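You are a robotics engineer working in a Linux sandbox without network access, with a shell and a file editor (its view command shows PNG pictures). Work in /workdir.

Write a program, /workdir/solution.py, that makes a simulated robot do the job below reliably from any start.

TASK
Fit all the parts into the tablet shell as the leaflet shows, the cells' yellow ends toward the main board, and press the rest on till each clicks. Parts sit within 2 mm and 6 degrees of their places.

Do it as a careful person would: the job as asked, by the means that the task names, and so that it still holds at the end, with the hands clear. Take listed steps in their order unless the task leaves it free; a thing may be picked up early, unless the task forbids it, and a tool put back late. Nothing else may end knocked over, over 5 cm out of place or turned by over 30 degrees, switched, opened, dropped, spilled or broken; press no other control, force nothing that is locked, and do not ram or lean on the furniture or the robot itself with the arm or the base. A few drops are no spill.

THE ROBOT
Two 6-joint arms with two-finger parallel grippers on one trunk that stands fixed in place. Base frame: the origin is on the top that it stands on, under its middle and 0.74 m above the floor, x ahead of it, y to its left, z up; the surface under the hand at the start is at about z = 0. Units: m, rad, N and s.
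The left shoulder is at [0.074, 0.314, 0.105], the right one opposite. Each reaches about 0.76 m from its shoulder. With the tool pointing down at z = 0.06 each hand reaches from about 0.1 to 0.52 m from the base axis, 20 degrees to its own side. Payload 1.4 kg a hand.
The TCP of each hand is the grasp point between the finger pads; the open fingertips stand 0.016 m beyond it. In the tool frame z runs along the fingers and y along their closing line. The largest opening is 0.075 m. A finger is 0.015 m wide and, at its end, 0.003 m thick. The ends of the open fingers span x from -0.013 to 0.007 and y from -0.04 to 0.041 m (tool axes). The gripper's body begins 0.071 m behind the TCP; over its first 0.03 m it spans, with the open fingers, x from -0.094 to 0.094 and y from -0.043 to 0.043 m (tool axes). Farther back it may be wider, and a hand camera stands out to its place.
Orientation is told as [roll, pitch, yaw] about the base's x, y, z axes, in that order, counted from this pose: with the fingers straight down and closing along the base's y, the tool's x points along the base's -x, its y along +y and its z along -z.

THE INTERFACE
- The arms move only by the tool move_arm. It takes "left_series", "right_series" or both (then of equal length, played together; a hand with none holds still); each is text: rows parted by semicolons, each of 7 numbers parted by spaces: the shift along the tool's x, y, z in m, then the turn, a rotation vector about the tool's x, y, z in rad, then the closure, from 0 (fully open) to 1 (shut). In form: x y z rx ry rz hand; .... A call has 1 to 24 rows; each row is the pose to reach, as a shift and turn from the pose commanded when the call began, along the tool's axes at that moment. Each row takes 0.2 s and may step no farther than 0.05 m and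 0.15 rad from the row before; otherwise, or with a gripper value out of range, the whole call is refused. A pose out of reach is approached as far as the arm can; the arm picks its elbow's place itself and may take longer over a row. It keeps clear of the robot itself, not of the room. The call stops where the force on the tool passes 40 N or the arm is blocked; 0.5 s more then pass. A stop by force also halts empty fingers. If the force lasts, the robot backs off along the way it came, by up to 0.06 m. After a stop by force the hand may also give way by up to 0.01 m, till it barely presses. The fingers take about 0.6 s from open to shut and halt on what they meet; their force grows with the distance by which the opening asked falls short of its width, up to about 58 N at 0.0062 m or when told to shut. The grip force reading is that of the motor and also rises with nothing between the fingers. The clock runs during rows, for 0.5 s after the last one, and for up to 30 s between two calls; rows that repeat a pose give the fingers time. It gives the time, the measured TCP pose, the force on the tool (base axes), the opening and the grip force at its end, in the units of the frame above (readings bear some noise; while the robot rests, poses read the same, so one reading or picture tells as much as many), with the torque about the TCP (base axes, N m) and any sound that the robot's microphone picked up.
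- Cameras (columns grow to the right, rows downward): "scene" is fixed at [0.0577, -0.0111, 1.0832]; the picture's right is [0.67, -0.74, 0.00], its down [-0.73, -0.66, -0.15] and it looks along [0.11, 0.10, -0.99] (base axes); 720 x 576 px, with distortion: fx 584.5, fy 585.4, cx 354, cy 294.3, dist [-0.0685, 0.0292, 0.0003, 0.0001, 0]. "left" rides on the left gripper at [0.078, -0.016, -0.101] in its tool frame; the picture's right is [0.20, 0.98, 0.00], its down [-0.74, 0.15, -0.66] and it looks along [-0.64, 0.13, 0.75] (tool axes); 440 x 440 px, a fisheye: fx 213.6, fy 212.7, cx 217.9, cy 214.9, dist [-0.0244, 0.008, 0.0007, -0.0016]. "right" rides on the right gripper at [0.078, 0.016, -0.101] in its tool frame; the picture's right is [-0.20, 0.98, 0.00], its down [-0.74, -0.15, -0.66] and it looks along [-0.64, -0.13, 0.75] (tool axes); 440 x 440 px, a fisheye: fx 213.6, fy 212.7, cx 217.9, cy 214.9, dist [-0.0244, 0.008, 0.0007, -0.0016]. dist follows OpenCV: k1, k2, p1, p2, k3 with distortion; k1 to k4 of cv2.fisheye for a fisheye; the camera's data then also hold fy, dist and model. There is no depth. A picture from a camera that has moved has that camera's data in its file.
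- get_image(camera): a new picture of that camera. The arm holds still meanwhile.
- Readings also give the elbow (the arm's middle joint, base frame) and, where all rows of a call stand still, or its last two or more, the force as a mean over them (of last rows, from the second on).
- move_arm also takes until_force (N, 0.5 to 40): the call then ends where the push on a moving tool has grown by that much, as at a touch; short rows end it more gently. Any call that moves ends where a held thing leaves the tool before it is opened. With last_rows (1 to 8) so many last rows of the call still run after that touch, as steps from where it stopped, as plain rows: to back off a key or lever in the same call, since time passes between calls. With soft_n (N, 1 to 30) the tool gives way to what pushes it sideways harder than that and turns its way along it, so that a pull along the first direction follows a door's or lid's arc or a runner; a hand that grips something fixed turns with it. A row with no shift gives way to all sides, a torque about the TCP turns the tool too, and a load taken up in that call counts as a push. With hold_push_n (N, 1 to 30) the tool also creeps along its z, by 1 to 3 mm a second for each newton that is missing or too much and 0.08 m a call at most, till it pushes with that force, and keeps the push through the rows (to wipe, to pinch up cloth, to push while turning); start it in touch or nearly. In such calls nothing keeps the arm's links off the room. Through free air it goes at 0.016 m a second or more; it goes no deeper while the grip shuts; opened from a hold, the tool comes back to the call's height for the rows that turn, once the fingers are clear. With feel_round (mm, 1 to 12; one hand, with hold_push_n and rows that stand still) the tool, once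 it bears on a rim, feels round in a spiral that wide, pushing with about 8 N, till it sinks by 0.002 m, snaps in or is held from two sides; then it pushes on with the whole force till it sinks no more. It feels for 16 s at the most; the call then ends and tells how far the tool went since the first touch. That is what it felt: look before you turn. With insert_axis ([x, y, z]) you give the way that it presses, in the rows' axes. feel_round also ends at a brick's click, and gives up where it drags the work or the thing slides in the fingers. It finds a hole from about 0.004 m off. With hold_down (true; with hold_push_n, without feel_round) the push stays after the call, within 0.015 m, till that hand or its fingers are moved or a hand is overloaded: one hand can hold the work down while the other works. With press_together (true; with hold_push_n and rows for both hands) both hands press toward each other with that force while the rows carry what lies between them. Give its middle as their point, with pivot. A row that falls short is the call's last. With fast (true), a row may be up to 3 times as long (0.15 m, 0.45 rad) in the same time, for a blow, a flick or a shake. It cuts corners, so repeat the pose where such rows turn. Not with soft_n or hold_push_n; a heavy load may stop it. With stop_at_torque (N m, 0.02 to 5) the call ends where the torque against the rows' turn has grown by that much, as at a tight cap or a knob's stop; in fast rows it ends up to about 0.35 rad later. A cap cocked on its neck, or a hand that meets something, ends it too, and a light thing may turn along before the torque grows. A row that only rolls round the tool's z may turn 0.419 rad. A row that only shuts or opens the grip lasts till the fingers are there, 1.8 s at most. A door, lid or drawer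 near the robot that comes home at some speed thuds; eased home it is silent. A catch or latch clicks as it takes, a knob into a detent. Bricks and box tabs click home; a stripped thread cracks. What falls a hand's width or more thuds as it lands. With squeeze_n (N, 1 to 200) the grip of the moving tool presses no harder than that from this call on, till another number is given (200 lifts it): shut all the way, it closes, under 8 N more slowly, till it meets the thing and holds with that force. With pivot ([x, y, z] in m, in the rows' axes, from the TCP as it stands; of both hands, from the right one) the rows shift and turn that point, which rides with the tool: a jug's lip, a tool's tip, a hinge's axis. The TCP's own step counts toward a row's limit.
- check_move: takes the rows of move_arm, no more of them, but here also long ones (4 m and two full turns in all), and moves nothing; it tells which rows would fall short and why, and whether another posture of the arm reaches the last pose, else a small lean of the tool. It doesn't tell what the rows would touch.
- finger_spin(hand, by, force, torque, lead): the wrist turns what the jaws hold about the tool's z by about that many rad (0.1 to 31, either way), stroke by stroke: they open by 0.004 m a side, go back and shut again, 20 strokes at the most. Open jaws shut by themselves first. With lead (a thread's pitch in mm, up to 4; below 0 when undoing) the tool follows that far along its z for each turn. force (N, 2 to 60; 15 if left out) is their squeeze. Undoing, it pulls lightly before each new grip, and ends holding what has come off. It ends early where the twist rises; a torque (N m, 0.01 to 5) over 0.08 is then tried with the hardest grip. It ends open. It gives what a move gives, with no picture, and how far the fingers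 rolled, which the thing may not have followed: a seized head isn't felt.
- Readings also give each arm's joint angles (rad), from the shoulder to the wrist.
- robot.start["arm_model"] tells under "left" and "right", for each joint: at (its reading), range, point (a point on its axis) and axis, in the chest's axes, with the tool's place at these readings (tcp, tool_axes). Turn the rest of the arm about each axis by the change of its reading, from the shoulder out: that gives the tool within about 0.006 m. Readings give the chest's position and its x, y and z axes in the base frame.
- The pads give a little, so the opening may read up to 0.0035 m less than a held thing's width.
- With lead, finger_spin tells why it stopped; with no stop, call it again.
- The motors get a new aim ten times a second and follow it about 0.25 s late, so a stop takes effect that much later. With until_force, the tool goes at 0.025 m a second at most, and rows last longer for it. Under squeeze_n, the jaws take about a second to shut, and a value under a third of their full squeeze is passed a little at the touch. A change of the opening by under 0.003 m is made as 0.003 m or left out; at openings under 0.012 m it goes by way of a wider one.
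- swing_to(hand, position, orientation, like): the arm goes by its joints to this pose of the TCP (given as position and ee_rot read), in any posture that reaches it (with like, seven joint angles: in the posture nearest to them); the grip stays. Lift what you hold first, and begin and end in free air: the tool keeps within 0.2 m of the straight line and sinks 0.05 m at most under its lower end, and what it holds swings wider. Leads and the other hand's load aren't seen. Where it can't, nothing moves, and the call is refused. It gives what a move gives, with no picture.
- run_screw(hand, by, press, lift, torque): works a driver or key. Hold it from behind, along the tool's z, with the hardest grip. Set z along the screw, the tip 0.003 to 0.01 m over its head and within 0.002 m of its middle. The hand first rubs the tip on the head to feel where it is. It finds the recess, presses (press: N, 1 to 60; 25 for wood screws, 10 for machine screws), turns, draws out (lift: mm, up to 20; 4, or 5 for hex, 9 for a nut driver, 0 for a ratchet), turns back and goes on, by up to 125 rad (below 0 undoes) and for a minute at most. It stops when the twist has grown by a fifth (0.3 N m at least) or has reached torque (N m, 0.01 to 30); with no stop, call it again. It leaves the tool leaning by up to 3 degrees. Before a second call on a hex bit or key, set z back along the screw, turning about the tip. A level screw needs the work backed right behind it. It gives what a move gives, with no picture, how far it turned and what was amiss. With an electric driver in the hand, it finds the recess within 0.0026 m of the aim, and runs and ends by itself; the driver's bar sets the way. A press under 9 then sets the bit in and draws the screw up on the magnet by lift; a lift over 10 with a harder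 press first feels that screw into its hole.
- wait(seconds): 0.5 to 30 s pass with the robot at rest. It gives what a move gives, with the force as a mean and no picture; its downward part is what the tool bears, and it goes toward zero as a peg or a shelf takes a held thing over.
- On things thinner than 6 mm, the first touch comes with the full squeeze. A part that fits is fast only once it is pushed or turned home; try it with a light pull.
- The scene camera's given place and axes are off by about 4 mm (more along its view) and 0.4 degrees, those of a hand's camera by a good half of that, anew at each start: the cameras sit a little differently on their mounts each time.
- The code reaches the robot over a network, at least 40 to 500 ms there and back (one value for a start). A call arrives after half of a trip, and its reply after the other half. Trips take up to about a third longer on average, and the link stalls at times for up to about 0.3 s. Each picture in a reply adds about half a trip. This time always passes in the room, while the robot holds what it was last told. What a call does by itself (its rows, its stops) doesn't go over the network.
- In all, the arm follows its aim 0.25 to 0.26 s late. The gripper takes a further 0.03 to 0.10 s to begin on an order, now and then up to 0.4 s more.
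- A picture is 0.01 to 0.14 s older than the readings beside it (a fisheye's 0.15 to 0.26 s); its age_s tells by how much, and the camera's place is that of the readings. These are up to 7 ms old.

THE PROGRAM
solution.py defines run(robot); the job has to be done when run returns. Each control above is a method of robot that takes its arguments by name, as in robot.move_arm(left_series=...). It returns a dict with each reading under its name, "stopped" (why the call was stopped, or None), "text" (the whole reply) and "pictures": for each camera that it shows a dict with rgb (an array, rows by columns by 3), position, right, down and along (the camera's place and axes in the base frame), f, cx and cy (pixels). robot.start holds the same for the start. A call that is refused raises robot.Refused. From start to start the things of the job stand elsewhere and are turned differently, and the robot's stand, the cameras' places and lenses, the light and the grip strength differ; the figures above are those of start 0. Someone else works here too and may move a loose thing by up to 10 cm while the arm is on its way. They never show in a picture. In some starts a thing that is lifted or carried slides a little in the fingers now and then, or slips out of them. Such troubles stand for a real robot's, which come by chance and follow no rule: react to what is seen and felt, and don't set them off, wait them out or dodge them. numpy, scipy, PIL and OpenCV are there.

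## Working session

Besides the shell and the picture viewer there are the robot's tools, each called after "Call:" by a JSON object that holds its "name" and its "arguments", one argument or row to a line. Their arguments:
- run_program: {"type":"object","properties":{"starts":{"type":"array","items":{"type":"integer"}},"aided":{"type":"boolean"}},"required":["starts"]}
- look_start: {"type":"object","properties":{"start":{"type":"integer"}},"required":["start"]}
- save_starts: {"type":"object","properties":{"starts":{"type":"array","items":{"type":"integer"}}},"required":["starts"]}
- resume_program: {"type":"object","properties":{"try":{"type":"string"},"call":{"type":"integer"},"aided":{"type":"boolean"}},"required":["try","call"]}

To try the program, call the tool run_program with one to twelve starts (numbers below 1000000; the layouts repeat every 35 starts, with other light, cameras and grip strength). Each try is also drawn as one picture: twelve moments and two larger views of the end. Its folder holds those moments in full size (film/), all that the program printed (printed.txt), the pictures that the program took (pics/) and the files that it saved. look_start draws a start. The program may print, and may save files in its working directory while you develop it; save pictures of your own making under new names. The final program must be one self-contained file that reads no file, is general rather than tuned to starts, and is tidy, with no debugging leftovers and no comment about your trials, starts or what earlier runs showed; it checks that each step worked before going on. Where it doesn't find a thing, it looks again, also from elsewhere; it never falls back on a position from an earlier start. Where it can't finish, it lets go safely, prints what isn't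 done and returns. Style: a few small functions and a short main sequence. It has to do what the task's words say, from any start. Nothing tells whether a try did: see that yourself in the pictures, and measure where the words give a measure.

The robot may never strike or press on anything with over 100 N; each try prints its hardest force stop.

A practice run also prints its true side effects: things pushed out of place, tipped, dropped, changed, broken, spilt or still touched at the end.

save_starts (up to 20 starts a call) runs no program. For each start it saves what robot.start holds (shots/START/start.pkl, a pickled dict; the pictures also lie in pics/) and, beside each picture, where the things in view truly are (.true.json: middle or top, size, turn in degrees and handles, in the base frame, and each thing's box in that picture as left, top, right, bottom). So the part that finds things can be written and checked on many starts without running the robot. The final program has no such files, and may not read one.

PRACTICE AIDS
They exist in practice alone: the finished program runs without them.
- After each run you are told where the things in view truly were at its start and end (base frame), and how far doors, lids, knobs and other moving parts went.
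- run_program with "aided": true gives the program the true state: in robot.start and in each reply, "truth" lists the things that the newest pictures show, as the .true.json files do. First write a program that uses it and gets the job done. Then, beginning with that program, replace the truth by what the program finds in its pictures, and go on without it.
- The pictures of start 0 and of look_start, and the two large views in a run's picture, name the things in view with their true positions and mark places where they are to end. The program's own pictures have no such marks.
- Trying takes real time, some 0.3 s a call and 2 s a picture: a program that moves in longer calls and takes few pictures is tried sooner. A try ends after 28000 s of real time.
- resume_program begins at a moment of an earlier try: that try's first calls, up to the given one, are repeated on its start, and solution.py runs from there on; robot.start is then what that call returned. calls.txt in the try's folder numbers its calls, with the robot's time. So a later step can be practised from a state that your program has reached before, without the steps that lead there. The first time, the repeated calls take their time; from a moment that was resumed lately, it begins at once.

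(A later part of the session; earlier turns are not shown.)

```bash
cd /workdir; cat src/p5*.py src/p7*.py
```

```text
# ---------------------------------------------------------------- arms

DOWN = np.diag([-1., 1, -1, 1])
TIP = flat(0, 0, .017)
OPEN = .075
JOINTS = [0, 1, 3, 4, 5, 6]
SLOP = np.array([2.5, 2.5, 2.5, 12, 12, 12])
CRUISE = .06
SQUEEZE = 18
MARGIN = .07


def camera_pose(picture):
    axes = np.transpose([picture['right'], picture['down'], picture['along']])
    return frame(picture['position'], Rotation.from_matrix(axes).as_matrix())


class Linkage(Body):
    """The tool where the joint readings put it once their unknown offsets are added."""

    def __init__(self, world, model, chest):
        super().__init__(world, None, np.eye(4), [60] * 6)
        axes, points = unit(np.array(model['axis'])[JOINTS]), np.array(model['point'])[JOINTS] + chest
        self.rest, self.limits = np.array(model['at'])[JOINTS], np.array(model['range'])[JOINTS].T
        self.limits[0, 2] = max(self.limits[0, 2], .25)
        self.tcp = frame(np.add(model['tcp'], chest), Rotation.from_matrix(np.transpose(model['tool_axes'])).as_matrix()) @ TIP
        self.screws = np.zeros((6, 4, 4))
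        self.screws[:, :3, :3] = np.cross(np.eye(3), axes[:, None])
        self.screws[:, :3, 3] = np.cross(points, axes)
        self.base, self.sense = points[0], np.sign(axes[0, 2])
        self.wrist = inv(self.tcp) @ [*points[4], 1]
        self.angles, self.offsets = self.rest, np.zeros(6)

    def nudge(self, step):
        self.offsets = self.offsets + step
        self.local, self.basis = self.forward(self.angles + self.offsets)

    def forward(self, angles):
        """Tool poses and Jacobians (tool axes) for any number of postures."""
        turn = (angles - self.rest)[..., None, None]
        links = np.eye(4) + np.sin(turn) * self.screws + (1 - np.cos(turn)) * (self.screws @ self.screws)
        pose, columns = np.broadcast_to(self.tcp, links.shape[:-3] + (4, 4)), []
        for k in reversed(range(6)):
            columns.insert(0, (inv(pose) @ self.screws[k] @ pose)[..., [0, 1, 2, 2, 0, 1], [3, 3, 3, 1, 2, 0]])
            pose = links[..., k, :, :] @ pose
        return pose, np.stack(columns, -1)

    def wrists(self, angles):
        """Where the outermost motor of the wrist is."""
        return self.forward(np.where(np.arange(6) == 5, self.rest, angles + self.offsets))[0] @ self.wrist

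    def inverse(self, goals, angles=None):
        """Joint readings that bring the fingertips to any number of poses, and what they miss them by.

        Where a joint meets its limit, the orientation gives way and not the position."""
        if angles is None:
            wrist = (goals @ [-.044, 0, -.187, 1])[..., :3] - self.base
            swing = np.arctan2(wrist[..., 1], wrist[..., 0])
            roll = (swing - np.arctan2(-goals[..., 0, 1], goals[..., 1, 1]) + np.pi) % (2 * np.pi) - np.pi
            angles = np.stack(np.broadcast_arrays(self.sense * swing, .4, 1.6, 1.1, np.pi / 2, self.sense * roll), -1)
        low, high, weight = self.limits[0] + MARGIN, self.limits[1] - MARGIN, np.repeat([1, .03], 3)
        for _ in range(25):
            angles = np.clip(angles, low, high)
            pose, jacobian = self.forward(angles + self.offsets)
            miss, free = twist(inv(pose) @ goals), True
            for _ in range(2):
                back = np.swapaxes(jacobian * weight[:, None] * free, -1, -2)
                normal = back @ np.swapaxes(back, -1, -2) + 1e-6 * np.eye(6)
                step = np.linalg.solve(normal, back @ (miss * weight)[..., None])[..., 0]
                free = np.where(step > 0, angles < high, angles > low)[..., None, :]
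            if abs(step).max() < 1e-5:
                break
            angles = angles + step / np.maximum(1, abs(step).max(-1, keepdims=True) / .4)
        return np.clip(angles, low, high), miss


class Arm:
    def __init__(self, robot, world, side, sounds):
        self.robot, self.world, self.side, self.sounds = robot, world, side, sounds
        start = robot.start
        self.links = Linkage(world, start['arm_model'][side], np.array(start['chest position']))
        self.tool = Body(world, self.links, np.eye(4), SLOP)
        self.fingers = [Body(world, self.tool, np.eye(4), [0] * 6, finger_shape(s)) for s in (-1, 1)]
        self.barred, self.parked, self.leant = [], False, False
        self.read(start)
        self.aim, self.opening = self.links.angles, self.width
        self.lag = np.array([[-3, -12, -5, -3, -4, -4.5], [3, 10, 6, 3, 4, 4.5]]) * MM
        self.camera = Camera(world, self.tool, inv(self.reading) @ camera_pose(start['pictures'][side]), [2.5] * 3 + [5] * 3)

    def read(self, reply):
        """Take over a reply's readings; the farther the arm went, the less is known of its play."""
        links, value = self.links, lambda name: np.array(reply[f'{self.side}_{name}'])
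        self.reading = frame(value('position'), Rotation.from_euler('xyz', value('ee_rot')).as_matrix()) @ DOWN @ TIP
        before, angles = links.angles, value('joint angles')[JOINTS]
        pose, jacobian = links.forward(angles)
        links.angles = angles + np.linalg.lstsq(jacobian, twist(inv(pose) @ self.reading), .01)[0] / 2
        links.nudge(0)
        keep, cov = min(.95, np.exp(-norm(links.angles - before))), self.world.cov
        cov[self.tool.slot] *= keep
        cov[:, self.tool.slot] *= keep
        self.tool.local = untwist(keep * twist(self.tool.local))
        self.tool.loosen(np.sqrt(1 - keep ** 2) * SLOP)
        self.width, self.force = float(value('grip_width')), value('contact_force')
        for finger, side in zip(self.fingers, (-1, 1)):
            finger.put(self.tool, flat(y=side * self.width / 2), [0, .2, 0, 0, 0, 0])
        for line in re.findall('heard: (.*)', reply['text']):
            self.sounds += re.findall('snap|pop', line)

    def posture(self, goals):
        """Joint readings at which the tool truly has these poses."""
        return self.links.inverse(goals @ inv(self.tool.local))[0]

    def series(self, steps):
        closure = np.clip(1 - self.opening / OPEN, 0, 1)
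        return {self.side + '_series': ';'.join(' '.join(f'{value:.6f}' for value in (*step, closure)) for step in steps)}

    def steps(self, postures):
        """The rows that lead from the present aim through these postures."""
        return twist(TIP @ inv(self.links.forward(self.aim)[0]) @ self.links.forward(np.array(postures))[0] @ inv(TIP))

    def send(self, steps, **options):
        """Play rows, each a shift and turn of the TCP; false if the call was stopped or fell short."""
        reply = self.robot.move_arm(**self.series(steps), **options)
        self.read(reply)
        self.parked, self.leant = False, bool(re.search('leant on|on something outside', reply['text']))
        return not (reply['stopped'] or self.leant or 'out of reach' in reply['text'])

    def play(self, postures):
        for k in range(0, len(postures), 24):
            steps, self.aim = self.steps(postures[k:k + 24]), postures[k:k + 24][-1]
            if not self.send(steps):
                self.sync()
                return False
        return True

    def path(self, start, end, rows):
        """Postures from start to end, eased at both ends, within the size of a row."""
        while True:
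            share = np.linspace(0, 1, rows + 1)[:, None]
            postures = start + (end - start) * (share - .5 * np.sin(2 * np.pi * share) / (2 * np.pi))
            poses = self.links.forward(postures)[0] @ inv(TIP)
            steps = twist(inv(poses[:-1]) @ poses[1:])
            sizes = np.c_[norm(steps[:, :3], axis=1) / .048, norm(steps[:, 3:], axis=1) / .145, abs(np.diff(postures, axis=0)) / .16]
            excess = sizes.max()
            if excess <= 1:
                return list(postures[1:])
            rows = max(rows + 1, int(rows * excess))

    def drive(self, targets, rows=1):
        """Move through these postures; the last aim lies beyond its own by what friction holds back."""
        travel = targets[-1] - ([self.links.angles] + targets)[-2]
        way, joints = np.sign(travel) * (abs(travel) > .001), np.arange(6)
        side = (way > 0).astype(int)
        lead = np.where(way == 0, self.lag.mean(0), self.lag[side, joints])
        postures, start = [self.aim], self.links.angles
        for target in targets[:-1] + [targets[-1] + lead]:
            postures += self.path(postures[-1], target, rows)
        done = self.play(postures[1:])
        if done and abs(self.links.angles - self.aim).max() > .035:
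            note('   late', self.links.angles - self.aim)  # dev
            done = self.play([self.aim] * 3) and abs(self.links.angles - self.aim).max() < .035
            if not done:
                self.sync()
        if self.leant:
            self.barred.append(targets[-1])
            self.play(self.path(self.aim, start, 2))
        if done and self.tool.pose()[2, 3] > .002:
            left = targets[-1] - self.links.angles
            gain = np.where(left * way > .8 * abs(travel), .8, .4)
            self.lag[side, joints] += gain * np.clip(left, -.006, .006) * (way != 0)
            self.lag = np.clip(self.lag, -.025, .025)
        return done

    def go(self, goal, rows=2):
        return self.drive([self.posture(goal)], rows)

    def route(self, goal):
        """Postures that rise, cross the table without swinging wide, and come down to a pose."""
        start, base = self.tool.pose(), self.links.base[:2]
        if norm(twist(inv(start) @ goal) / [.03, .03, .1, .5, .5, .5]) < 1:
            return [self.posture(goal)]
        ends = np.array([raised(pose, max(0, CRUISE - pose[2, 3])) for pose in (start, goal)])
        first, last = self.posture(ends)
        share = np.linspace(0, 1, 2 + int(abs(last - first)[[0, 1]].max() / .35))[:, None]
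        postures = first + (last - first) * share
        poses = self.links.forward(postures + self.links.offsets)[0]
        chord = poses[0, :3, 3] + (poses[-1, :3, 3] - poses[0, :3, 3]) * share
        out = poses[:, :2, 3] - base
        radius = np.minimum(norm(out, axis=1), np.maximum(.2, norm(chord[:, :2] - base, axis=1)))
        poses[:, :3, 3] = np.c_[base + unit(out) * radius[:, None], chord[:, 2]]
        return [*self.links.inverse(poses, postures)[0]] + [self.posture(goal)] * int(goal[2, 3] < CRUISE)

    def travel(self, goal):
        return self.drive(self.route(goal))

    def admits(self, goal):
        """Ask the robot whether it would bring the tool to a pose; what it won't is avoided from then on."""
        postures = [self.aim] + self.route(goal)
        postures = np.concatenate([np.linspace(a, b, 2 + int(abs(b - a).max() / .5))[1:] for a, b in zip(postures, postures[1:])])[-24:]
        text = self.robot.check_move(**self.series(self.steps(postures)))['text']
        if re.search(rf'\b{len(postures)} \(row', text):
            self.barred.append(postures[-1])
            return False
        return True

    def grip(self, opening, squeeze=SQUEEZE):
        self.opening = opening
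        return self.send(np.zeros((2, 6)), squeeze_n=squeeze)

    def push(self, force):
        """Press straight down with the fingertips."""
        return self.send(np.zeros((8, 6)), hold_push_n=force, insert_axis=(-self.tool.pose()[2, :3]).tolist())

    def ease(self):
        """Take the pressure off and come clear."""
        height = self.reading[2, 3]
        for _ in range(8):
            self.send([[*self.tool.pose()[2, :3] * rise, 0, 0, 0] for rise in (.015, .03, .045)])
            if self.reading[2, 3] > height + .012:
                break
        self.sync()

    def sync(self):
        """Command an absolute pose, so that the commanded pose is known again."""
        self.aim = self.links.angles
        pose = self.links.forward(self.aim)[0] @ inv(TIP) @ DOWN
        with contextlib.suppress(self.robot.Refused):
            self.read(self.robot.swing_to(hand=self.side, position=pose[:3, 3].tolist(),
                                          orientation=Rotation.from_matrix(pose[:3, :3]).as_euler('xyz').tolist()))

    def rest(self):
        self.read(self.robot.wait(seconds=.5))

    def view(self):
        time.sleep(.2)
        return View(self.robot.get_image(camera=self.side)['pictures'][self.side], self.camera)


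# ---------------------------------------------------------------- choosing a grip

HULL = np.array([(.076, 0, -.14, 1), (-.01, .064, -.09, 1), (-.01, -.064, -.09, 1), (-.056, 0, -.13, 1)])
BULK = np.array([.015, .03, .03, .06, .055])
GAP, EDGE = .0035, .005
Way = collections.namedtuple('Way', 'cost arm grip width shallow mark target')


def strain(bench, arm, poses):
    """Cost of bringing the tool to each pose and just above it: infinite out of reach, high near obstacles."""
    links, both = arm.links, np.array([poses, raised(poses, .015)])
    angles, miss = links.inverse(both)
    reached = ((norm(miss[..., :3], axis=-1) < MM) & (norm(miss[..., 3:], axis=-1) < .01)).all(0)
    spare = np.minimum(angles - links.limits[0], links.limits[1] - angles).min((0, -1))
    hull = np.concatenate([np.swapaxes(poses @ HULL.T, -1, -2), links.wrists(angles[0])[..., None, :]], -2)[..., :3]
    x, y, z = np.moveaxis(apply(inv(bench.shell.pose()), hull), -1, 0)
    base = np.where(z < .19, .085 - norm(hull[..., :2] - links.base[:2], axis=-1), -1)
    post, wall, table = .08 - norm(hull[..., :2] - (-.04, 0), axis=-1), x - .5, .02 - z
    leaflet, rack = np.minimum(y - .18 - .25 * z, .26 - abs(x - .04)), np.minimum(y - .16 - .6 * z, -.4 - x)
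    crowded = np.maximum(0, (np.max([base, post, wall, table, leaflet, rack], 0) + BULK).max(-1))
    reached &= (wall + BULK).max(-1) < .024
    for posture in arm.barred:
        reached &= norm((angles[0] - posture) / [.1, .1, .1, .1, .1, .3], axis=-1) > 1
    return np.where(reached, 12 * np.maximum(0, .2 - spare) + 150 * crowded, np.inf)


def finger_room(poses, widths, gap, things):
    """How far the tool can sink from each pose, with the fingers anywhere from widths apart to gap wider a side."""
    rings = [(x, y, 0) for x in (-.0053, -.0018, .0018, .0053) for y in np.linspace(0, gap + .0028, 3)]
    rings += [(x, y, z) for x, z in ((-.0085, -.004), (-.012, -.008), (-.017, -.013)) for y in (.001, gap + .0035)]
    points = np.array(rings) + np.multiply.outer(widths, [0, .5, 0])[..., None, :]
    points = np.concatenate([points, points * [1, -1, 1]], -2)
    points = points @ np.swapaxes(poses[..., :3, :3], -1, -2) + poses[..., None, :3, 3]
    return headroom(points, things, .0007).min(-1)


def grips(bench, part):
    """Ways to take a part as it lies: tool poses in its axes, widths, whether the tips must touch down, marks, costs."""
    ways = itertools.product(enumerate(HANDLES[part.name]), (0, 2), np.arange(-5, 4) / 10, (0, -.15, .15))
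    poses, sizes, marks, costs = [], [], [], []
    for (k, (x, y, quarter, *size)), half, lean, roll in ways:
        if lean < -.25 or not roll:
            poses.append(flat(x * MM, y * MM, 0, (quarter + half) * np.pi / 2) @ frame(turn=(roll, lean, 0)) @ DOWN)
            sizes.append(size)
            marks.append((k, half, lean > .15))
            costs.append(4 * abs(lean) + 12 * lean ** 2 + 25 * abs(roll) + .06 * np.hypot(x, y) + .01 * size[0]
                         + 1.5 * part.failed.count(marks[-1]))
    poses, (widths, top, lowest) = np.array(poses), np.transpose(sizes) * MM
    dip = .0053 * abs(poses[:, 2, 0])
    ground = -finger_room(part.pose() @ poses, widths, GAP, bench.known(part)) - max(0, -part.place()[2])
    ground = np.maximum(ground, lowest + dip)
    bite = top + dip - ground
    shallow = bite < .004
    poses[:, 2, 3] = np.where(shallow, ground, np.maximum(top - .0045 + dip / 2, ground + .0007))
    return poses, widths, shallow, marks, costs + np.maximum(0, .003 - bite) * 700 + 4 * (bite < .0016) + 8 * (bite < .0005)


def release_height(bench, part, target, poses, widths):
    """How high above a target the part is let go, so that the fingers stay clear."""
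    return np.maximum(.0033, .0012 - finger_room(target @ poses, widths, .002, bench.known(part)))


def pressing(bench, point):
    """The arm and the turn of its tool for pressing on a point with the lower edge of the fingertips."""
    ways = list(itertools.product(np.arange(16) * np.pi / 8, (-.12, -.25, -.4, -.55, .12, .25)))
    poses = np.array([flat(*point, yaw) @ frame(turn=(0, lean, 0)) @ DOWN @ flat(np.sign(lean) * EDGE) for yaw, lean in ways])
    while True:
        costs = [strain(bench, arm, poses) + np.array([5 * abs(lean) + (lean > 0) for _, lean in ways]) + 3 * arm.parked
                 + norm(twist(inv(arm.tool.pose()) @ poses)[:, 3:], axis=1) for arm in bench.arms]
        a, k = np.unravel_index(np.argmin(costs), np.shape(costs))
        if costs[a][k] == np.inf:
            raise Unfinished('a seat is out of reach')
        if bench.use(bench.arms[a]).admits(poses[k]):
            return bench.arms[a], flat(*-point) @ poses[k]


def free_seats(bench, part):
    seats = [flat(*np.array(seat) * MM) for seat in SEATS[part.name]]
    taken = [other.seat for other in bench.parts if other.seat is not None and other is not part]
    return [seat for seat in seats if not any(np.allclose(seat, other) for other in taken)]


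def resting_spots(bench, part):
    """Free places on the table in front of the shell, in the shell's axes."""
    shell = bench.shell.pose()
    spots = [flat(x, -.097 - part.radius, 0, yaw) for x in np.arange(-2, 3) * .06 for yaw in np.arange(8) * np.pi / 4]
    ring = np.array(list(itertools.product(np.linspace(-1, 1, 9), np.linspace(-1, 1, 9), [0]))) * (part.corners.max(0) + .012)
    points = np.array([apply(shell @ spot, ring) for spot in spots])
    free = (headroom(points, bench.known(part)) > points[..., 2] - MM).all(1)
    for x, y, _ in [(0, 0, 0)] + [arm.links.base for arm in bench.arms]:
        free &= (norm(points[..., :2] - (x, y), axis=-1) > (.11 if y else .06)).all(1)
    return [spot for spot, ok in zip(spots, free) if ok]


def cheapest(bench, part):
    """The cheapest way to take a part to a seat, or to a spot to regrip it at."""
    poses, widths, shallow, marks, costs = grips(bench, part)
    shell, seats, ways = bench.shell.pose(), free_seats(bench, part), [Way(np.inf, *[None] * 6)]
    picks = {arm: costs + strain(bench, arm, part.pose() @ poses) + .2 * arm.parked for arm in bench.arms}

    def offer(targets, extras):
        for arm, pick in picks.items():
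            best = np.argsort(pick)[:min(np.isfinite(pick).sum(), 1500 // len(targets))]
            if len(best):
                total = pick[best] + strain(bench, arm, shell @ np.array(targets)[:, None] @ poses[best])
                for target, extra, row in zip(targets, extras, total):
                    row = row + 300 * release_height(bench, part, shell @ target, poses[best], widths[best])
                    k = best[row.argmin()]
                    ways.append(Way(row.min() + extra, arm, poses[k], widths[k], shallow[k], marks[k], target))

    offer(seats, [0] * len(seats))
    spots = resting_spots(bench, part) if min(way.cost for way in ways) > 5 and seats[0][2, 3] < .02 else []
    if spots:
        plain = poses[(np.array(marks)[:, 0] < 2) & (poses[:, 2, 2] < -.99)]
        onward = [strain(bench, arm, shell @ np.array(spots)[:, None] @ plain)
                  + strain(bench, arm, shell @ np.array(seats)[:, None] @ plain).min(0) for arm in bench.arms]
        offer(spots, 3 + np.min(onward, (0, 2)))
    return min(ways, key=lambda way: way.cost)


def plan(bench, part):
    """The cheapest way that the robot agrees to."""
    while True:
        way = cheapest(bench, part)
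        if way.cost == np.inf:
            raise Unfinished(f'the {part.name} is out of reach')
        note('  plan %.1f' % way.cost, way.arm.side, 'lean %.2f' % way.grip[2, 0], way.mark, way.shallow, way.target[:3, 3] * 1e3)  # dev
        if all(bench.use(way.arm).admits(pose @ way.grip) for pose in (part.pose(), bench.shell.pose() @ way.target)):
            return way
```

```bash
cd /workdir; cat src/p6*.py; cat exp/main.py
```

```text
# ---------------------------------------------------------------- what lies where

FOUND = .5
EVERYWHERE = [(.7, 0), (.7, 1.5), (.7, -1.5)]
NEARBY = [(.11, 0), (.14, 1.5), (.22, -1.5)]


class Unfinished(Exception):
    pass


class Thing(Body):
    def __init__(self, world, name):
        super().__init__(world, None, np.eye(4), [0] * 6, SHAPES[name])
        self.name, self.found, self.seat, self.failed, self.decoys = name, False, None, [], []
        self.corners = np.concatenate([solid.corners for solid in self.solids])
        self.radius = norm(self.corners[:, :2], axis=1).max()
        self.faint = .15 if name in SHINY else .3
        self.basis = np.diag([1, 1, 1, 1, 1, name != 'motor'])

    def place(self):
        return self.pose()[:3, 3]


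def headroom(points, things, margin=0):
    """How far each point can sink till it meets the table or one of the things."""
    room = points[..., 2].copy()
    for thing in things:
        pose = thing.pose()
        near = norm(points[..., :2] - pose[:2, 3], axis=-1) < thing.radius + margin
        for solid in thing.solids if near.any() else []:
            normals = solid.normals @ pose[:3, :3].T
            gap = (points[near] - pose[:3, 3]) @ normals.T - solid.offsets - margin * (abs(normals[:, 2]) < .7)
            up = normals[:, 2] >= 0
            meets = gap / (normals[:, 2] + np.where(up, 1e-6, -1e-6))
            enter, leave = meets[:, up].max(1), meets[:, ~up].min(1)
            room[near] = np.minimum(room[near], np.where(enter <= leave, enter, np.inf))
    return room


class Bench:
    """The arms, the shell, the trays and the parts, and the ways to find and follow them."""

    def __init__(self, robot):
        self.robot, self.world, self.sounds = robot, World(), []
        self.arms = [Arm(robot, self.world, side, self.sounds) for side in ('left', 'right')]
        self.camera = Camera(self.world, None, camera_pose(robot.start['pictures']['scene']), [4, 4, 6, 7, 7, 7])
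        self.shell, self.trays = Thing(self.world, 'shell'), [Thing(self.world, name) for name in STANDS]
        self.parts = []
        for tray in self.trays:
            for name, x, y, yaw in STANDS[tray.name]:
                self.parts.append(Thing(self.world, name))
                if name not in STREWN:
                    self.parts[-1].put(tray, flat(x * MM, y * MM, .012, np.radians(yaw)), [.4, .4, .1, 2, 2, 10])

    def known(self, but=None):
        return [thing for thing in [self.shell, *self.trays, *self.parts] if thing.found and thing is not but]

    def around(self, view):
        """The known things that are near enough to count in a picture, and the fingers."""
        eye = view.camera.pose()[:3, 3]
        things = [thing for thing in self.known() if norm(thing.place()[:2] - eye[:2]) < thing.radius + 1.3 * eye[2]]
        return things + sum([arm.fingers for arm in self.arms if arm.camera is view.camera], [])

    def track(self, view, but, rough):
        """Fit the known things to a picture; gives the shell or tray that fills most of it if that doesn't match."""
        things, saved = self.around(view), self.world.save()
        wanted = [thing for thing in things if thing is not but]
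        for attempt in range(3):
            sketch = fit(self.world, view, things, wanted, rough + attempt)
            marks = [(*sketch.support(stand), stand) for stand in [self.shell, *self.trays]] if sketch else [(0, 0, None)]
            share, points, stand = max(marks, key=lambda mark: mark[1])
            record('track', view, sketch, stand and stand.name, share, points)  # dev
            if share > .4 or points < 80 and (share > .25 or attempt == 2 or points < 30):
                view.known = sketch
                return None
            self.world.restore(saved)
        return stand

    def orient(self, view, but=None, rough=1):
        """Place a picture among the known things, searching for one that is not where it should be."""
        stand = self.track(view, but, rough)
        if stand:
            before = self.world.save()
            if not self.find(stand, view, stand.place(), .14):
                return False
            pose, moved = stand.seen_from(view.camera), self.world.save()
            self.world.restore(before)
            if not self.world.tie(stand, view.camera, pose, [3, 3, 3, 15, 15, 15]):
                note('   moved', stand.name)  # dev
                self.world.restore(moved)
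            stand = self.track(view, but, 1)
        return not stand

    def match(self, view, thing, rough):
        """Fit one thing, with what it carries, to a picture.

        Tells how well it is seen, at how many points, and how much that counts where it wasn't known to lie."""
        things = self.around(view)
        things += [thing] * (thing not in things)
        wanted = [other for other in things if other is thing or other.parent is thing]
        sketch = fit(self.world, view, things, wanted, rough)
        share, points = sketch.support(*wanted) if sketch else (0, 0)
        (likeness, visible), weight = sketch.likeness(thing) if points else (0, 0), 1
        if points and thing in self.parts:
            weight = min(1, .25 + visible) ** 2 * (sketch.novelty(thing, view.known) if view.known else 1)
        record('match', view, sketch, thing.name, share, points, likeness, weight, *thing.place()[:2] * 1e3)  # dev
        return share * likeness, points, weight

    def look(self, arm, part, slack=None, rough=0):
        """Follow the hand and a part in a new picture; tells how well the part is seen, below 0 if nothing fits.

        A part that matches clearly better within the slack around its place is taken to have moved."""
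        view = arm.view()
        if not self.orient(view, part, rough):
            arm.rest()
            return -1
        before = self.world.save()
        score, points, _ = self.match(view, part, 0)
        best, bar = self.world.save(), score + 2 / np.sqrt(points + 40)
        for _ in range(2):
            if slack and bar < .85:
                self.world.restore(before)
                part.loosen(slack)
                other = self.match(view, part, 2)[0]
                if other > bar:
                    note('   shifted', twist(inv(before[1][self.world.bodies.index(part)]['local']) @ part.local) * 1e3)  # dev
                    score, bar, best = other, other, self.world.save()
        if slack and score < .7 and part.parent is not arm.tool:
            self.world.restore(before)
            other = self.find(part, view, part.place(), .04, max(FOUND, bar))
            if other:
                return other
        self.world.restore(best)
        return score

    def lay(self, thing, pose, eye):
        """Suppose a thing at a level pose, slid along the line of sight till it rests on what is known."""
        thing.found = True
        if thing not in self.parts:
            thing.put(None, pose, [15, 15, .5, 3, 3, 80])
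            for part in self.parts:
                part.found |= part.parent is thing
            return
        guess = pose[:3, 3].copy()
        for _ in range(2):
            height = np.percentile(self.ground(thing, pose, .8)[1], 70)
            pose = frame(guess + (eye - guess) * (height - guess[2]) / (eye[2] - guess[2]), pose[:3, :3])
        thing.put(None, pose, [6, 6, 3, 90, 90, 100])

    def ground(self, part, pose, share):
        """Points on that share of a part's underside, and the height of what is known to lie below them."""
        ticks = np.linspace(-share, share, 11)
        footprint = part.corners.max(0) * list(itertools.product(ticks, ticks, [0]))
        points = apply(pose, footprint)
        return footprint, points[:, 2] - headroom(points, self.known(part))

    def settle(self, part):
        """Suppose a part tilted as it would come to rest on what is under it."""
        x, y, _ = part.place()
        level = flat(x, y, 0, heading(part.pose()))
        footprint, height = self.ground(part, level, 1)
        plane = optimize.linprog([1, 0, 0], -np.c_[np.ones(len(height)), footprint[:, :2]], -height, bounds=(None, None)).x
        pitch, roll = np.arcsin(np.clip(plane[1:], -.7, .7))
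        part.put(None, level @ frame((0, 0, plane[0]), (roll, -pitch, 0)), [3, 3, 1.5, 50, 50, 60])

    def allowed(self, thing, place):
        """False for places off the table, on the leaflet or taken by a like part."""
        if not self.shell.found:
            return .1 < place[0] < .5
        x, y, _ = apply(inv(self.shell.pose()), place)
        twins = [other for other in self.known(thing) if other.name == thing.name]
        left, far = (-.58, .3 if x < -.24 else .17) if thing.name in (*STREWN, *STANDS) else (-.42, .15)
        return (-.36 < y < far and left < x < .52
                and all(norm(twin.place()[:2] - place[:2]) > .8 * twin.corners.max(0)[:2].min() for twin in twins))

    def find(self, thing, view, centre, reach, bar=FOUND):
        """Search a picture for a thing within reach of a place; tells how well it is seen, 0 if not above the bar."""
        eye, saved, best = view.camera.pose()[:3, 3], self.world.save(), (bar, None)
        if thing in self.parts:
            pitch, span = max(eye[2] / view.focal, thing.radius / 18), np.pi / SYMMETRY.get(thing.name, 2)
            guesses = search(view, thing.solids, centre, reach, pitch, .012, heading(thing.pose()) + np.array([-span, span]))
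        else:
            load = [solid.moved(part.local) for part in self.parts if part.parent is thing for solid in part.solids]
            pitch = .007 if thing is self.shell else .004
            guesses = search(view, thing.solids + load, centre, reach, pitch, 0, (-2.5, -.6))
        guesses = [pose for _, pose in guesses if self.allowed(thing, pose[:3, 3])]
        for pose in guesses[:6] if thing in self.parts else guesses[:2] * 3:
            self.lay(thing, pose, eye)
            score, _, weight = self.match(view, thing, 2)
            score *= weight * .6 ** sum(norm(decoy - thing.place()) < thing.radius for decoy in thing.decoys)
            if score > best[0]:
                best = score, self.world.save()
            self.world.restore(saved)
        if best[1] and thing in self.parts:
            self.world.restore(best[1])
            self.settle(thing)
            score, _, weight = self.match(view, thing, 1)
            if score * weight > .95 * best[0]:
                best = score * weight, self.world.save()
                note('   settled', thing.pose()[2, :2] * 1e3)  # dev
        if best[1]:
            self.world.restore(best[1])
            note('found', thing.name, 'score %.2f' % best[0], thing.place() * 1e3, np.degrees(heading(thing.pose())))  # dev
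        return best[0] if best[1] else 0

    def park(self, arm):
        """Fold an arm up, turned away from the shell."""
        base = arm.links.base
        gap = np.sign(base[1]) * (base[1] - self.shell.place()[1]) if self.shell.found else 1
        swing = np.sign(base[1]) * np.clip((.32 - gap) / .18, 0, .7)
        if not arm.parked:
            arm.parked = arm.travel(flat(*base[:2], .14, swing) @ flat(.18) @ DOWN)

    def use(self, arm):
        self.park(self.arms[1 - self.arms.index(arm)])
        return arm

    def overlook(self, place, roll, close):
        """A picture of a place from above, by the nearer hand."""
        if self.shell.found:
            x, y, _ = apply(inv(self.shell.pose()), [*place, 0])
            place = apply(self.shell.pose(), [np.clip(x, -.38 if close else -1, .33), min(y, .05 if close else 1), 0])
        place = np.array([max(place[0], .17 if abs(place[1]) < .2 else .06), max(place[1], -1 if self.shell.found else -.3)])
        arm = self.use(min(self.arms, key=lambda arm: norm(place - arm.links.base[:2])))
        out = place - arm.links.base[:2]
        spot = arm.links.base[:2] + unit(out) * np.clip(norm(out) + .04, .18, .44 if close else .34)
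        arm.opening = OPEN
        arm.travel(flat(*spot, .07 if close else .13, np.arctan2(out[1], out[0]) + roll) @ DOWN)
        return arm.view()

    def scene(self):
        return View(self.robot.get_image(camera='scene')['pictures']['scene'], self.camera)

    def views(self, place, rounds):
        """Pictures around a place, round by round, each with the distance from the place to search."""
        shifts = np.array([(0, 0), (0, 1), (0, -1), (-1, .6), (-1, -.6), (0, 2), (-1, 1.6), (-1, -1.6)])
        for reach, roll in rounds:
            for k, shift in enumerate(shifts[:8 if reach > .3 else 5]):
                yield self.overlook(place[:2] + shift * min(reach / 2, .22), roll, reach < .2), reach
                if k % 3 == 2 and reach > .3:
                    yield self.scene(), reach

    def seek(self, things, place, rounds):
        """Look around till all these things are found, and any tray that turns out to have moved."""
        for view, reach in self.views(place, rounds):
            eye = view.camera.pose()[:3, 3]
            area = min((place, reach), (eye, 1.3 * eye[2]), key=lambda area: area[1])
            if self.orient(view):
                for thing in things:
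                    if not thing.found:
                        self.find(thing, view, *area)
            if all(thing.found for thing in things):
                return
        raise Unfinished('not found: ' + ', '.join(thing.name for thing in things if not thing.found))

    def survey(self):
        for arm in self.arms:
            arm.sync()
            fit(self.world, arm.view(), arm.fingers, arm.fingers)
        self.seek([self.shell], np.array([.28, -.2]), EVERYWHERE)
        self.orient(self.scene())
        note('scene', self.shell.place() * 1e3, np.degrees(heading(self.shell.pose())))  # dev
        self.seek(self.trays + [part for part in self.parts if not part.parent], self.shell.place(), EVERYWHERE)
import pickle,traceback,os
np.set_printoptions(precision=2,suppress=True,linewidth=220)
class Logged:
    def __init__(s,robot): s.robot=robot; s.start=robot.start; s.Refused=robot.Refused; s.calls=[]; s.t=0; s.fits=[]; s.out=open('log.txt','w',buffering=1)
    def __getattr__(s,name):
        def call(**k):
            try: r=getattr(s.robot,name)(**k)
            except s.Refused as e: s.calls.append((name,k,str(e))); raise
            s.t=r.get('t',s.t); s.calls.append((name,k,{a:b for a,b in r.items() if a!='pictures'}))
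            for p in r.get('pictures',{}).values(): p['call']=len(s.calls)
            x=[l for l in r['text'].split('\n') if l and not l.startswith(('left_','right_','chest','t:','taken')) and 'joints allow' not in l and 'went since' not in l and l!='heard: snap' and not l.startswith(('every row','stops so far','hardest press'))]
            if x: note('   !',name,str(x)[:300])
            return r
        return call
def note(*a): print('%4d %4d'%(len(LOG.calls),LOG.t),*a,file=LOG.out)
def record(what,view,sk,name,*a):
    if sk is None: return
    LOG.fits.append((what,{k:v for k,v in view.picture.items() if k!='rgb'},view.camera.gain,view.camera.pose(),name,a,[(getattr(b,'name','finger'),b.slot.start,b.pose(),getattr(b.parent,'name',None if b.parent is None else 'tool'),b.local) for b in sk.bodies]))
    LOG.last=LOG.__dict__.get('last',[]); print('            .',what,str(name).replace(' ','_'),*['%.2f'%x if abs(x)<1.01 else '%.0f'%x for x in a],file=LOG.out)
job=run
def run(robot):
    global LOG; LOG=Logged(robot)
    try: job(LOG)
    except Exception: note(traceback.format_exc())
    finally: note('END cpu',time.process_time()); pickle.dump((LOG.calls,LOG.fits),open('log.pkl','wb'))
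```

```bash
cd /workdir; cat src/p8*.py; cat lg.py; cat ls.py
```

```text
# ---------------------------------------------------------------- the job

NUDGED, SLID = [3, 3, 1.5, 60, 60, 100], [3, 3, 2, 120, 120, 40]


def close_in(bench, arm, part, goal, tolerance, tries):
    """Move and look till the tool, or the part that it holds, is where the goal wants it; false if it won't get there."""
    held = part.parent is arm.tool
    for attempt in range(tries + 4):
        if not arm.go(goal()):
            return False
        part.loosen([.15, .15, .1, 3, 3, 3])
        seen = bench.look(arm, part, SLID if held else None)
        point = part.local if held else np.eye(4)
        miss = twist(inv(goal() @ point) @ arm.tool.pose() @ point) / MM
        note('   miss', miss, '%.2f' % seen)  # dev
        if 0 <= seen < part.faint / 4 and not held:
            return False
        if seen >= 0 and (abs(miss) < np.array(tolerance) * (1 + attempt / 10 + (attempt >= tries) / 2)).all():
            return True
    return False


def approach(bench, part):
    """Bring a hand over a part and choose a way to take it as it is seen from there; None if it is not there."""
    for _ in range(4):
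        way, before = plan(bench, part), part.pose()
        way.arm.opening = min(OPEN, way.width + .02)
        way.arm.travel(raised(before @ way.grip, .045))
        part.loosen([1, 1, .2, 10, 10, 25])
        if bench.look(way.arm, part, [8, 8, 2, 80, 80, 150], 1) < part.faint:
            return None
        if norm(twist(inv(before) @ part.pose()) / [.006, .006, .002, .06, .06, .1]) < 1.5:
            break
    return way


def pick(bench, part, way):
    """Take a part and lift it; false unless it is in the fingers."""
    arm, above = way.arm, lambda height: lambda: raised(part.pose() @ way.grip, height)
    arm.grip(min(OPEN, way.width + 2 * GAP + .001))
    if not (close_in(bench, arm, part, above(.011), [1.3, 1.3, 3, 40, 40, 40], 4)
            and close_in(bench, arm, part, above(.002 * way.shallow), [2, 1.5, 1.3 + way.shallow, 60, 60, 40], 2)):
        return False
    held = inv(way.grip)
    slip = part.seen_from(arm.tool)[:3, 3] - held[:3, 3]
    held[:3, 3] += slip * [1, 0, not way.shallow]
    if way.shallow:
        arm.push(min(22, 5 + 5 * len(part.failed)))
    arm.grip(0)
    note('   closed', arm.width, slip * 1e3, 'plan z %.1f' % (way.grip[2, 3] * 1e3), arm.force)  # dev
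    if abs(arm.width - way.width) > .003:
        arm.grip(min(OPEN, way.width + 2 * GAP))
    if way.shallow:
        arm.ease()
    else:
        arm.go(raised(arm.tool.pose(), .035), 4)
    if abs(arm.width - way.width) <= .003:
        part.put(arm.tool, held, [.6, .6, .6, 25, 25, 15])
    return part.parent is arm.tool


def place(bench, part, way):
    """Carry the held part to just over its target; false if it doesn't get there."""
    arm, target = way.arm, lambda: bench.shell.pose() @ way.target
    above = lambda height: lambda: raised(target() @ inv(part.local), height)
    if not arm.travel(above(.03)()) or not holds(way):
        return False
    seen = bench.look(arm, part, SLID, 1)
    height = release_height(bench, part, target(), inv(part.local), way.width)
    note('   in hand', twist(way.grip @ part.local) * 1e3, 'release', height, '%.2f' % seen)  # dev
    slack = 3 if not way.target[2, 3] else .35 if part.name == 'cell' else .5
    return (close_in(bench, arm, part, above(height + .005), [2, 2, 3, 60, 60, 60], 2) and
            close_in(bench, arm, part, above(height), [slack, slack, 1.2, 40, 40, slack / part.radius], 10))


def holds(way):
    return way.arm.width > way.width - .003


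def release(bench, part, way):
    """Open as wide as there is room, come clear and see where the part lies; false if it is not seen."""
    arm, pose = way.arm, part.seen_from(bench.shell)
    note('   drop', holds(way) and offset(bench, part, way.target))  # dev
    if holds(way):
        part.put(bench.shell, flat(*pose[:2, 3], way.target[2, 3] + MM, heading(pose)), [1, 1, 1, 25, 25, 25])
    else:
        bench.lay(part, flat(*part.place(), heading(part.pose())), part.place() + [0, 0, 1])
    gaps = [gap for gap in (.006, .004, .003) if finger_room(arm.tool.pose(), way.width, gap, bench.known(part)) > 0]
    arm.grip(min(OPEN, way.width + 2 * max(gaps, default=.002)))
    arm.go(raised(arm.tool.pose(), .022))
    return bench.look(arm, part, NUDGED, 1) > part.faint / 2


def carry(bench, part):
    """Take a part to its seat or a place to regrip it; false if it is then not seen."""
    way = approach(bench, part)
    if not way:
        part.decoys.append(part.place())
        return False
    part.last = part.place()
    if not pick(bench, part, way):
        part.failed.append(way.mark)
        way.arm.go(raised(part.pose() @ way.grip, .03))
        part.loosen([2, 2, .5, 30, 30, 60])
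        return True
    any(place(bench, part, way) for _ in range(3) if holds(way))
    part.last = part.place()
    return release(bench, part, way)


def offset(bench, part, seat):
    return twist(inv(bench.shell.pose() @ seat) @ part.pose()) / MM


def seat_under(bench, part):
    """The seat that a part lies squarely in, if any."""
    for seat in free_seats(bench, part):
        off = offset(bench, part, seat)
        if norm(off[:2]) < 1.8 and (abs(off[5]) < 80 or part.name == 'motor'):
            return seat


def press(bench, part, spot):
    """Press a spot of a part with the shut fingertips, ever harder, till it clicks; true if it does."""
    point = lambda: apply(part.pose(), [*np.array(spot) * MM, .01])
    arm, turn = pressing(bench, point() - [0, 0, .007])

    def above():
        pose = flat(*point()) @ turn
        return raised(pose, .003 - finger_room(pose, 0, 0, bench.known()))

    arm.opening = 0
    arm.travel(raised(above(), .02))
    arm.grip(0)
    part.loosen([.5, .5, .2, 5, 5, 15])
    bench.look(arm, part, NUDGED if part.seat is None else None, 1)
    note('   laid', offset(bench, part, min(free_seats(bench, part), key=lambda seat: norm(offset(bench, part, seat)[:2]))))  # dev
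    heard = len(bench.sounds)
    if seat_under(bench, part) is not None and close_in(bench, arm, part, above, [1, 1, 2, 90, 90, 90], 5):
        for force in (13, 22, 30, 30):
            going = arm.push(force)
            note('   press', spot, force, arm.force, bench.sounds[heard:])  # dev
            if not going or 'snap' in bench.sounds[heard:]:
                break
        arm.ease()
    return bench.sounds[heard:][-1:] == ['snap']


def fasten(bench, part, heard):
    """If a part lies in a seat, press it home unless it is a cell; true if it is then fitted."""
    seat = seat_under(bench, part)
    note('   lies', offset(bench, part, min(free_seats(bench, part), key=lambda seat: norm(offset(bench, part, seat)[:2]))))  # dev
    if seat is None:
        return False
    if part.name == 'cell':
        home = (abs(offset(bench, part, seat)) < [.9, .9, 1.2, 20, 20, 25]).all()
    else:
        spots = (spot for spot in PRESS.get(part.name, [(0, 0)] * 2) if seat_under(bench, part) is not None)
        home = bench.sounds[heard:][-1:] == ['snap'] or any(press(bench, part, spot) for spot in spots)
    if home:
        part.seat = seat
        part.put(bench.shell, seat, [.3, .3, .2, 3, 3, 8])
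        bench.look(next(arm for arm in bench.arms if not arm.parked), part, rough=1)
        note('   DONE', part.name, offset(bench, part, seat))  # dev
    return home


def fit_in(bench, part):
    """Get one part into a seat, however often it has to be found and taken again."""
    part.last, heard = part.place(), len(bench.sounds)
    for attempt in range(15):
        note('PART', part.name, attempt)  # dev
        if not carry(bench, part):
            part.found = False
            bench.seek([part], part.last, NEARBY + EVERYWHERE * (part.name in STREWN))
        if fasten(bench, part, heard):
            return
    raise Unfinished(f'the {part.name} does not stay in its seat')


def secure(bench, last):
    """Press again, nearest first, as long as a part that has clicked is heard to have come loose."""
    latched = [part for part in bench.parts if part.seat is not None and part.name != 'cell']
    loose = lambda: bench.sounds.count('snap') - bench.sounds.count('pop') < len(latched)
    for part in sorted(latched, key=lambda part: norm(part.place() - last.place())):
        if loose():
            note('SECURE', part.name)  # dev
            press(bench, part, PRESS.get(part.name, [(0, 0)])[0])
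    if loose():
        raise Unfinished('a part has come loose')


def assemble(bench):
    for name in SEATS:
        for part in sorted((part for part in bench.parts if part.name == name), key=lambda part: -part.place()[2]):
            fit_in(bench, part)
            secure(bench, part)


def run(robot):
    bench = Bench(robot)
    try:
        bench.survey()
        assemble(bench)
    except Unfinished as trouble:
        print('Not done:', trouble)
    for arm in bench.arms:
        bench.park(arm)
import sys,re,glob
# lg.py RUN START [from call] [to call] [v]
f=glob.glob('/workdir/runs/%03d_start%s/log.txt'%(int(sys.argv[1]),sys.argv[2]))[0]
a,b=(int(sys.argv[3]),int(sys.argv[4])) if len(sys.argv)>4 else (0,99999); v='v' in sys.argv
n=0; out=''; pend=''
for l in open(f):
    w=l.split()
    if not w: continue
    if w[0]=='.':
        if w[1]=='track': pend+='|T%s'%w[3][1:] if w[3]!='0.00' else ''
        else: pend+='|%s %s*%s'%(''.join(x[:2] for x in w[2].split('_')),w[3].lstrip('0'),w[5].lstrip('0'))+('' if w[6]=='1.00' else '*'+w[6].lstrip('0'))
        continue
    if w[0].isdigit(): n=int(w[0]); l=w[0]+' '+' '.join(w[2:])
    l=re.sub(r'np\.float64','',l); l=re.sub(r'(\d\.\d)\d+(?=[ \]])',r'\1',l) if 'closed' not in l and 'release' not in l else re.sub(r'(\d\.\d{4})\d+',r'\1',l); l=l.replace('[ ','[').replace(' ]',']')
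    if a<=n<=b: print((l[:260]+('  '+pend[-70:] if v else '')).rstrip())
    pend=''
import sys,glob,re
# ls.py RUN [START...] : one line per attempt
for f in sorted(glob.glob('/workdir/runs/%03d_start*/log.txt'%int(sys.argv[1]))):
    s=f.split('start')[1].split('/')[0]
    if len(sys.argv)>2 and s not in sys.argv[2:]: continue
    out=[]; cur=''
    for l in open(f):
        w=l.split()
        if len(w)<3 or not w[0].isdigit():
            if 'Error' in l: out.append(l.strip()[:100])
            continue
        k=w[2]
        if k=='PART':
            if cur: out.append(cur)
            cur='%s:%s'%(w[0],''.join(x[:2] for x in w[3:-1]))
        elif k=='plan': cur+=' '+w[4][0].upper()+w[3].split('.')[0]
        elif k=='closed': cur+=' c'
        elif k=='drop': cur+=' LOST' if 'False' in l else 'd'
        elif k=='press': cur+='P' if 'snap' in l else 'p'
        elif k=='DONE': cur+='+'
        elif k=='found' and cur: cur+=' f'
        elif k in('moved','SECURE'): cur+=' '+k
        elif k=='!': cur+=' !'+('left' if 'left the tool' in l else 'lean' if 'leant' in l or 'blocked' in l else 'chk' if 'check_move' in l else 'reach' if 'out of reach' in l else 'pop' if 'pop' in l else 'thud' if 'thud' in l else 'force' if 'force' in l else l.split('[')[1][:30])
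        elif k=='late': cur+='~'
        elif k=='END': cur+=' END'+w[0]
    out.append(cur)
    print(s,'|',' | '.join(re.sub(r' [LR][0-4] cdp*P?\+$','',o) if 1 else o for o in out))
```

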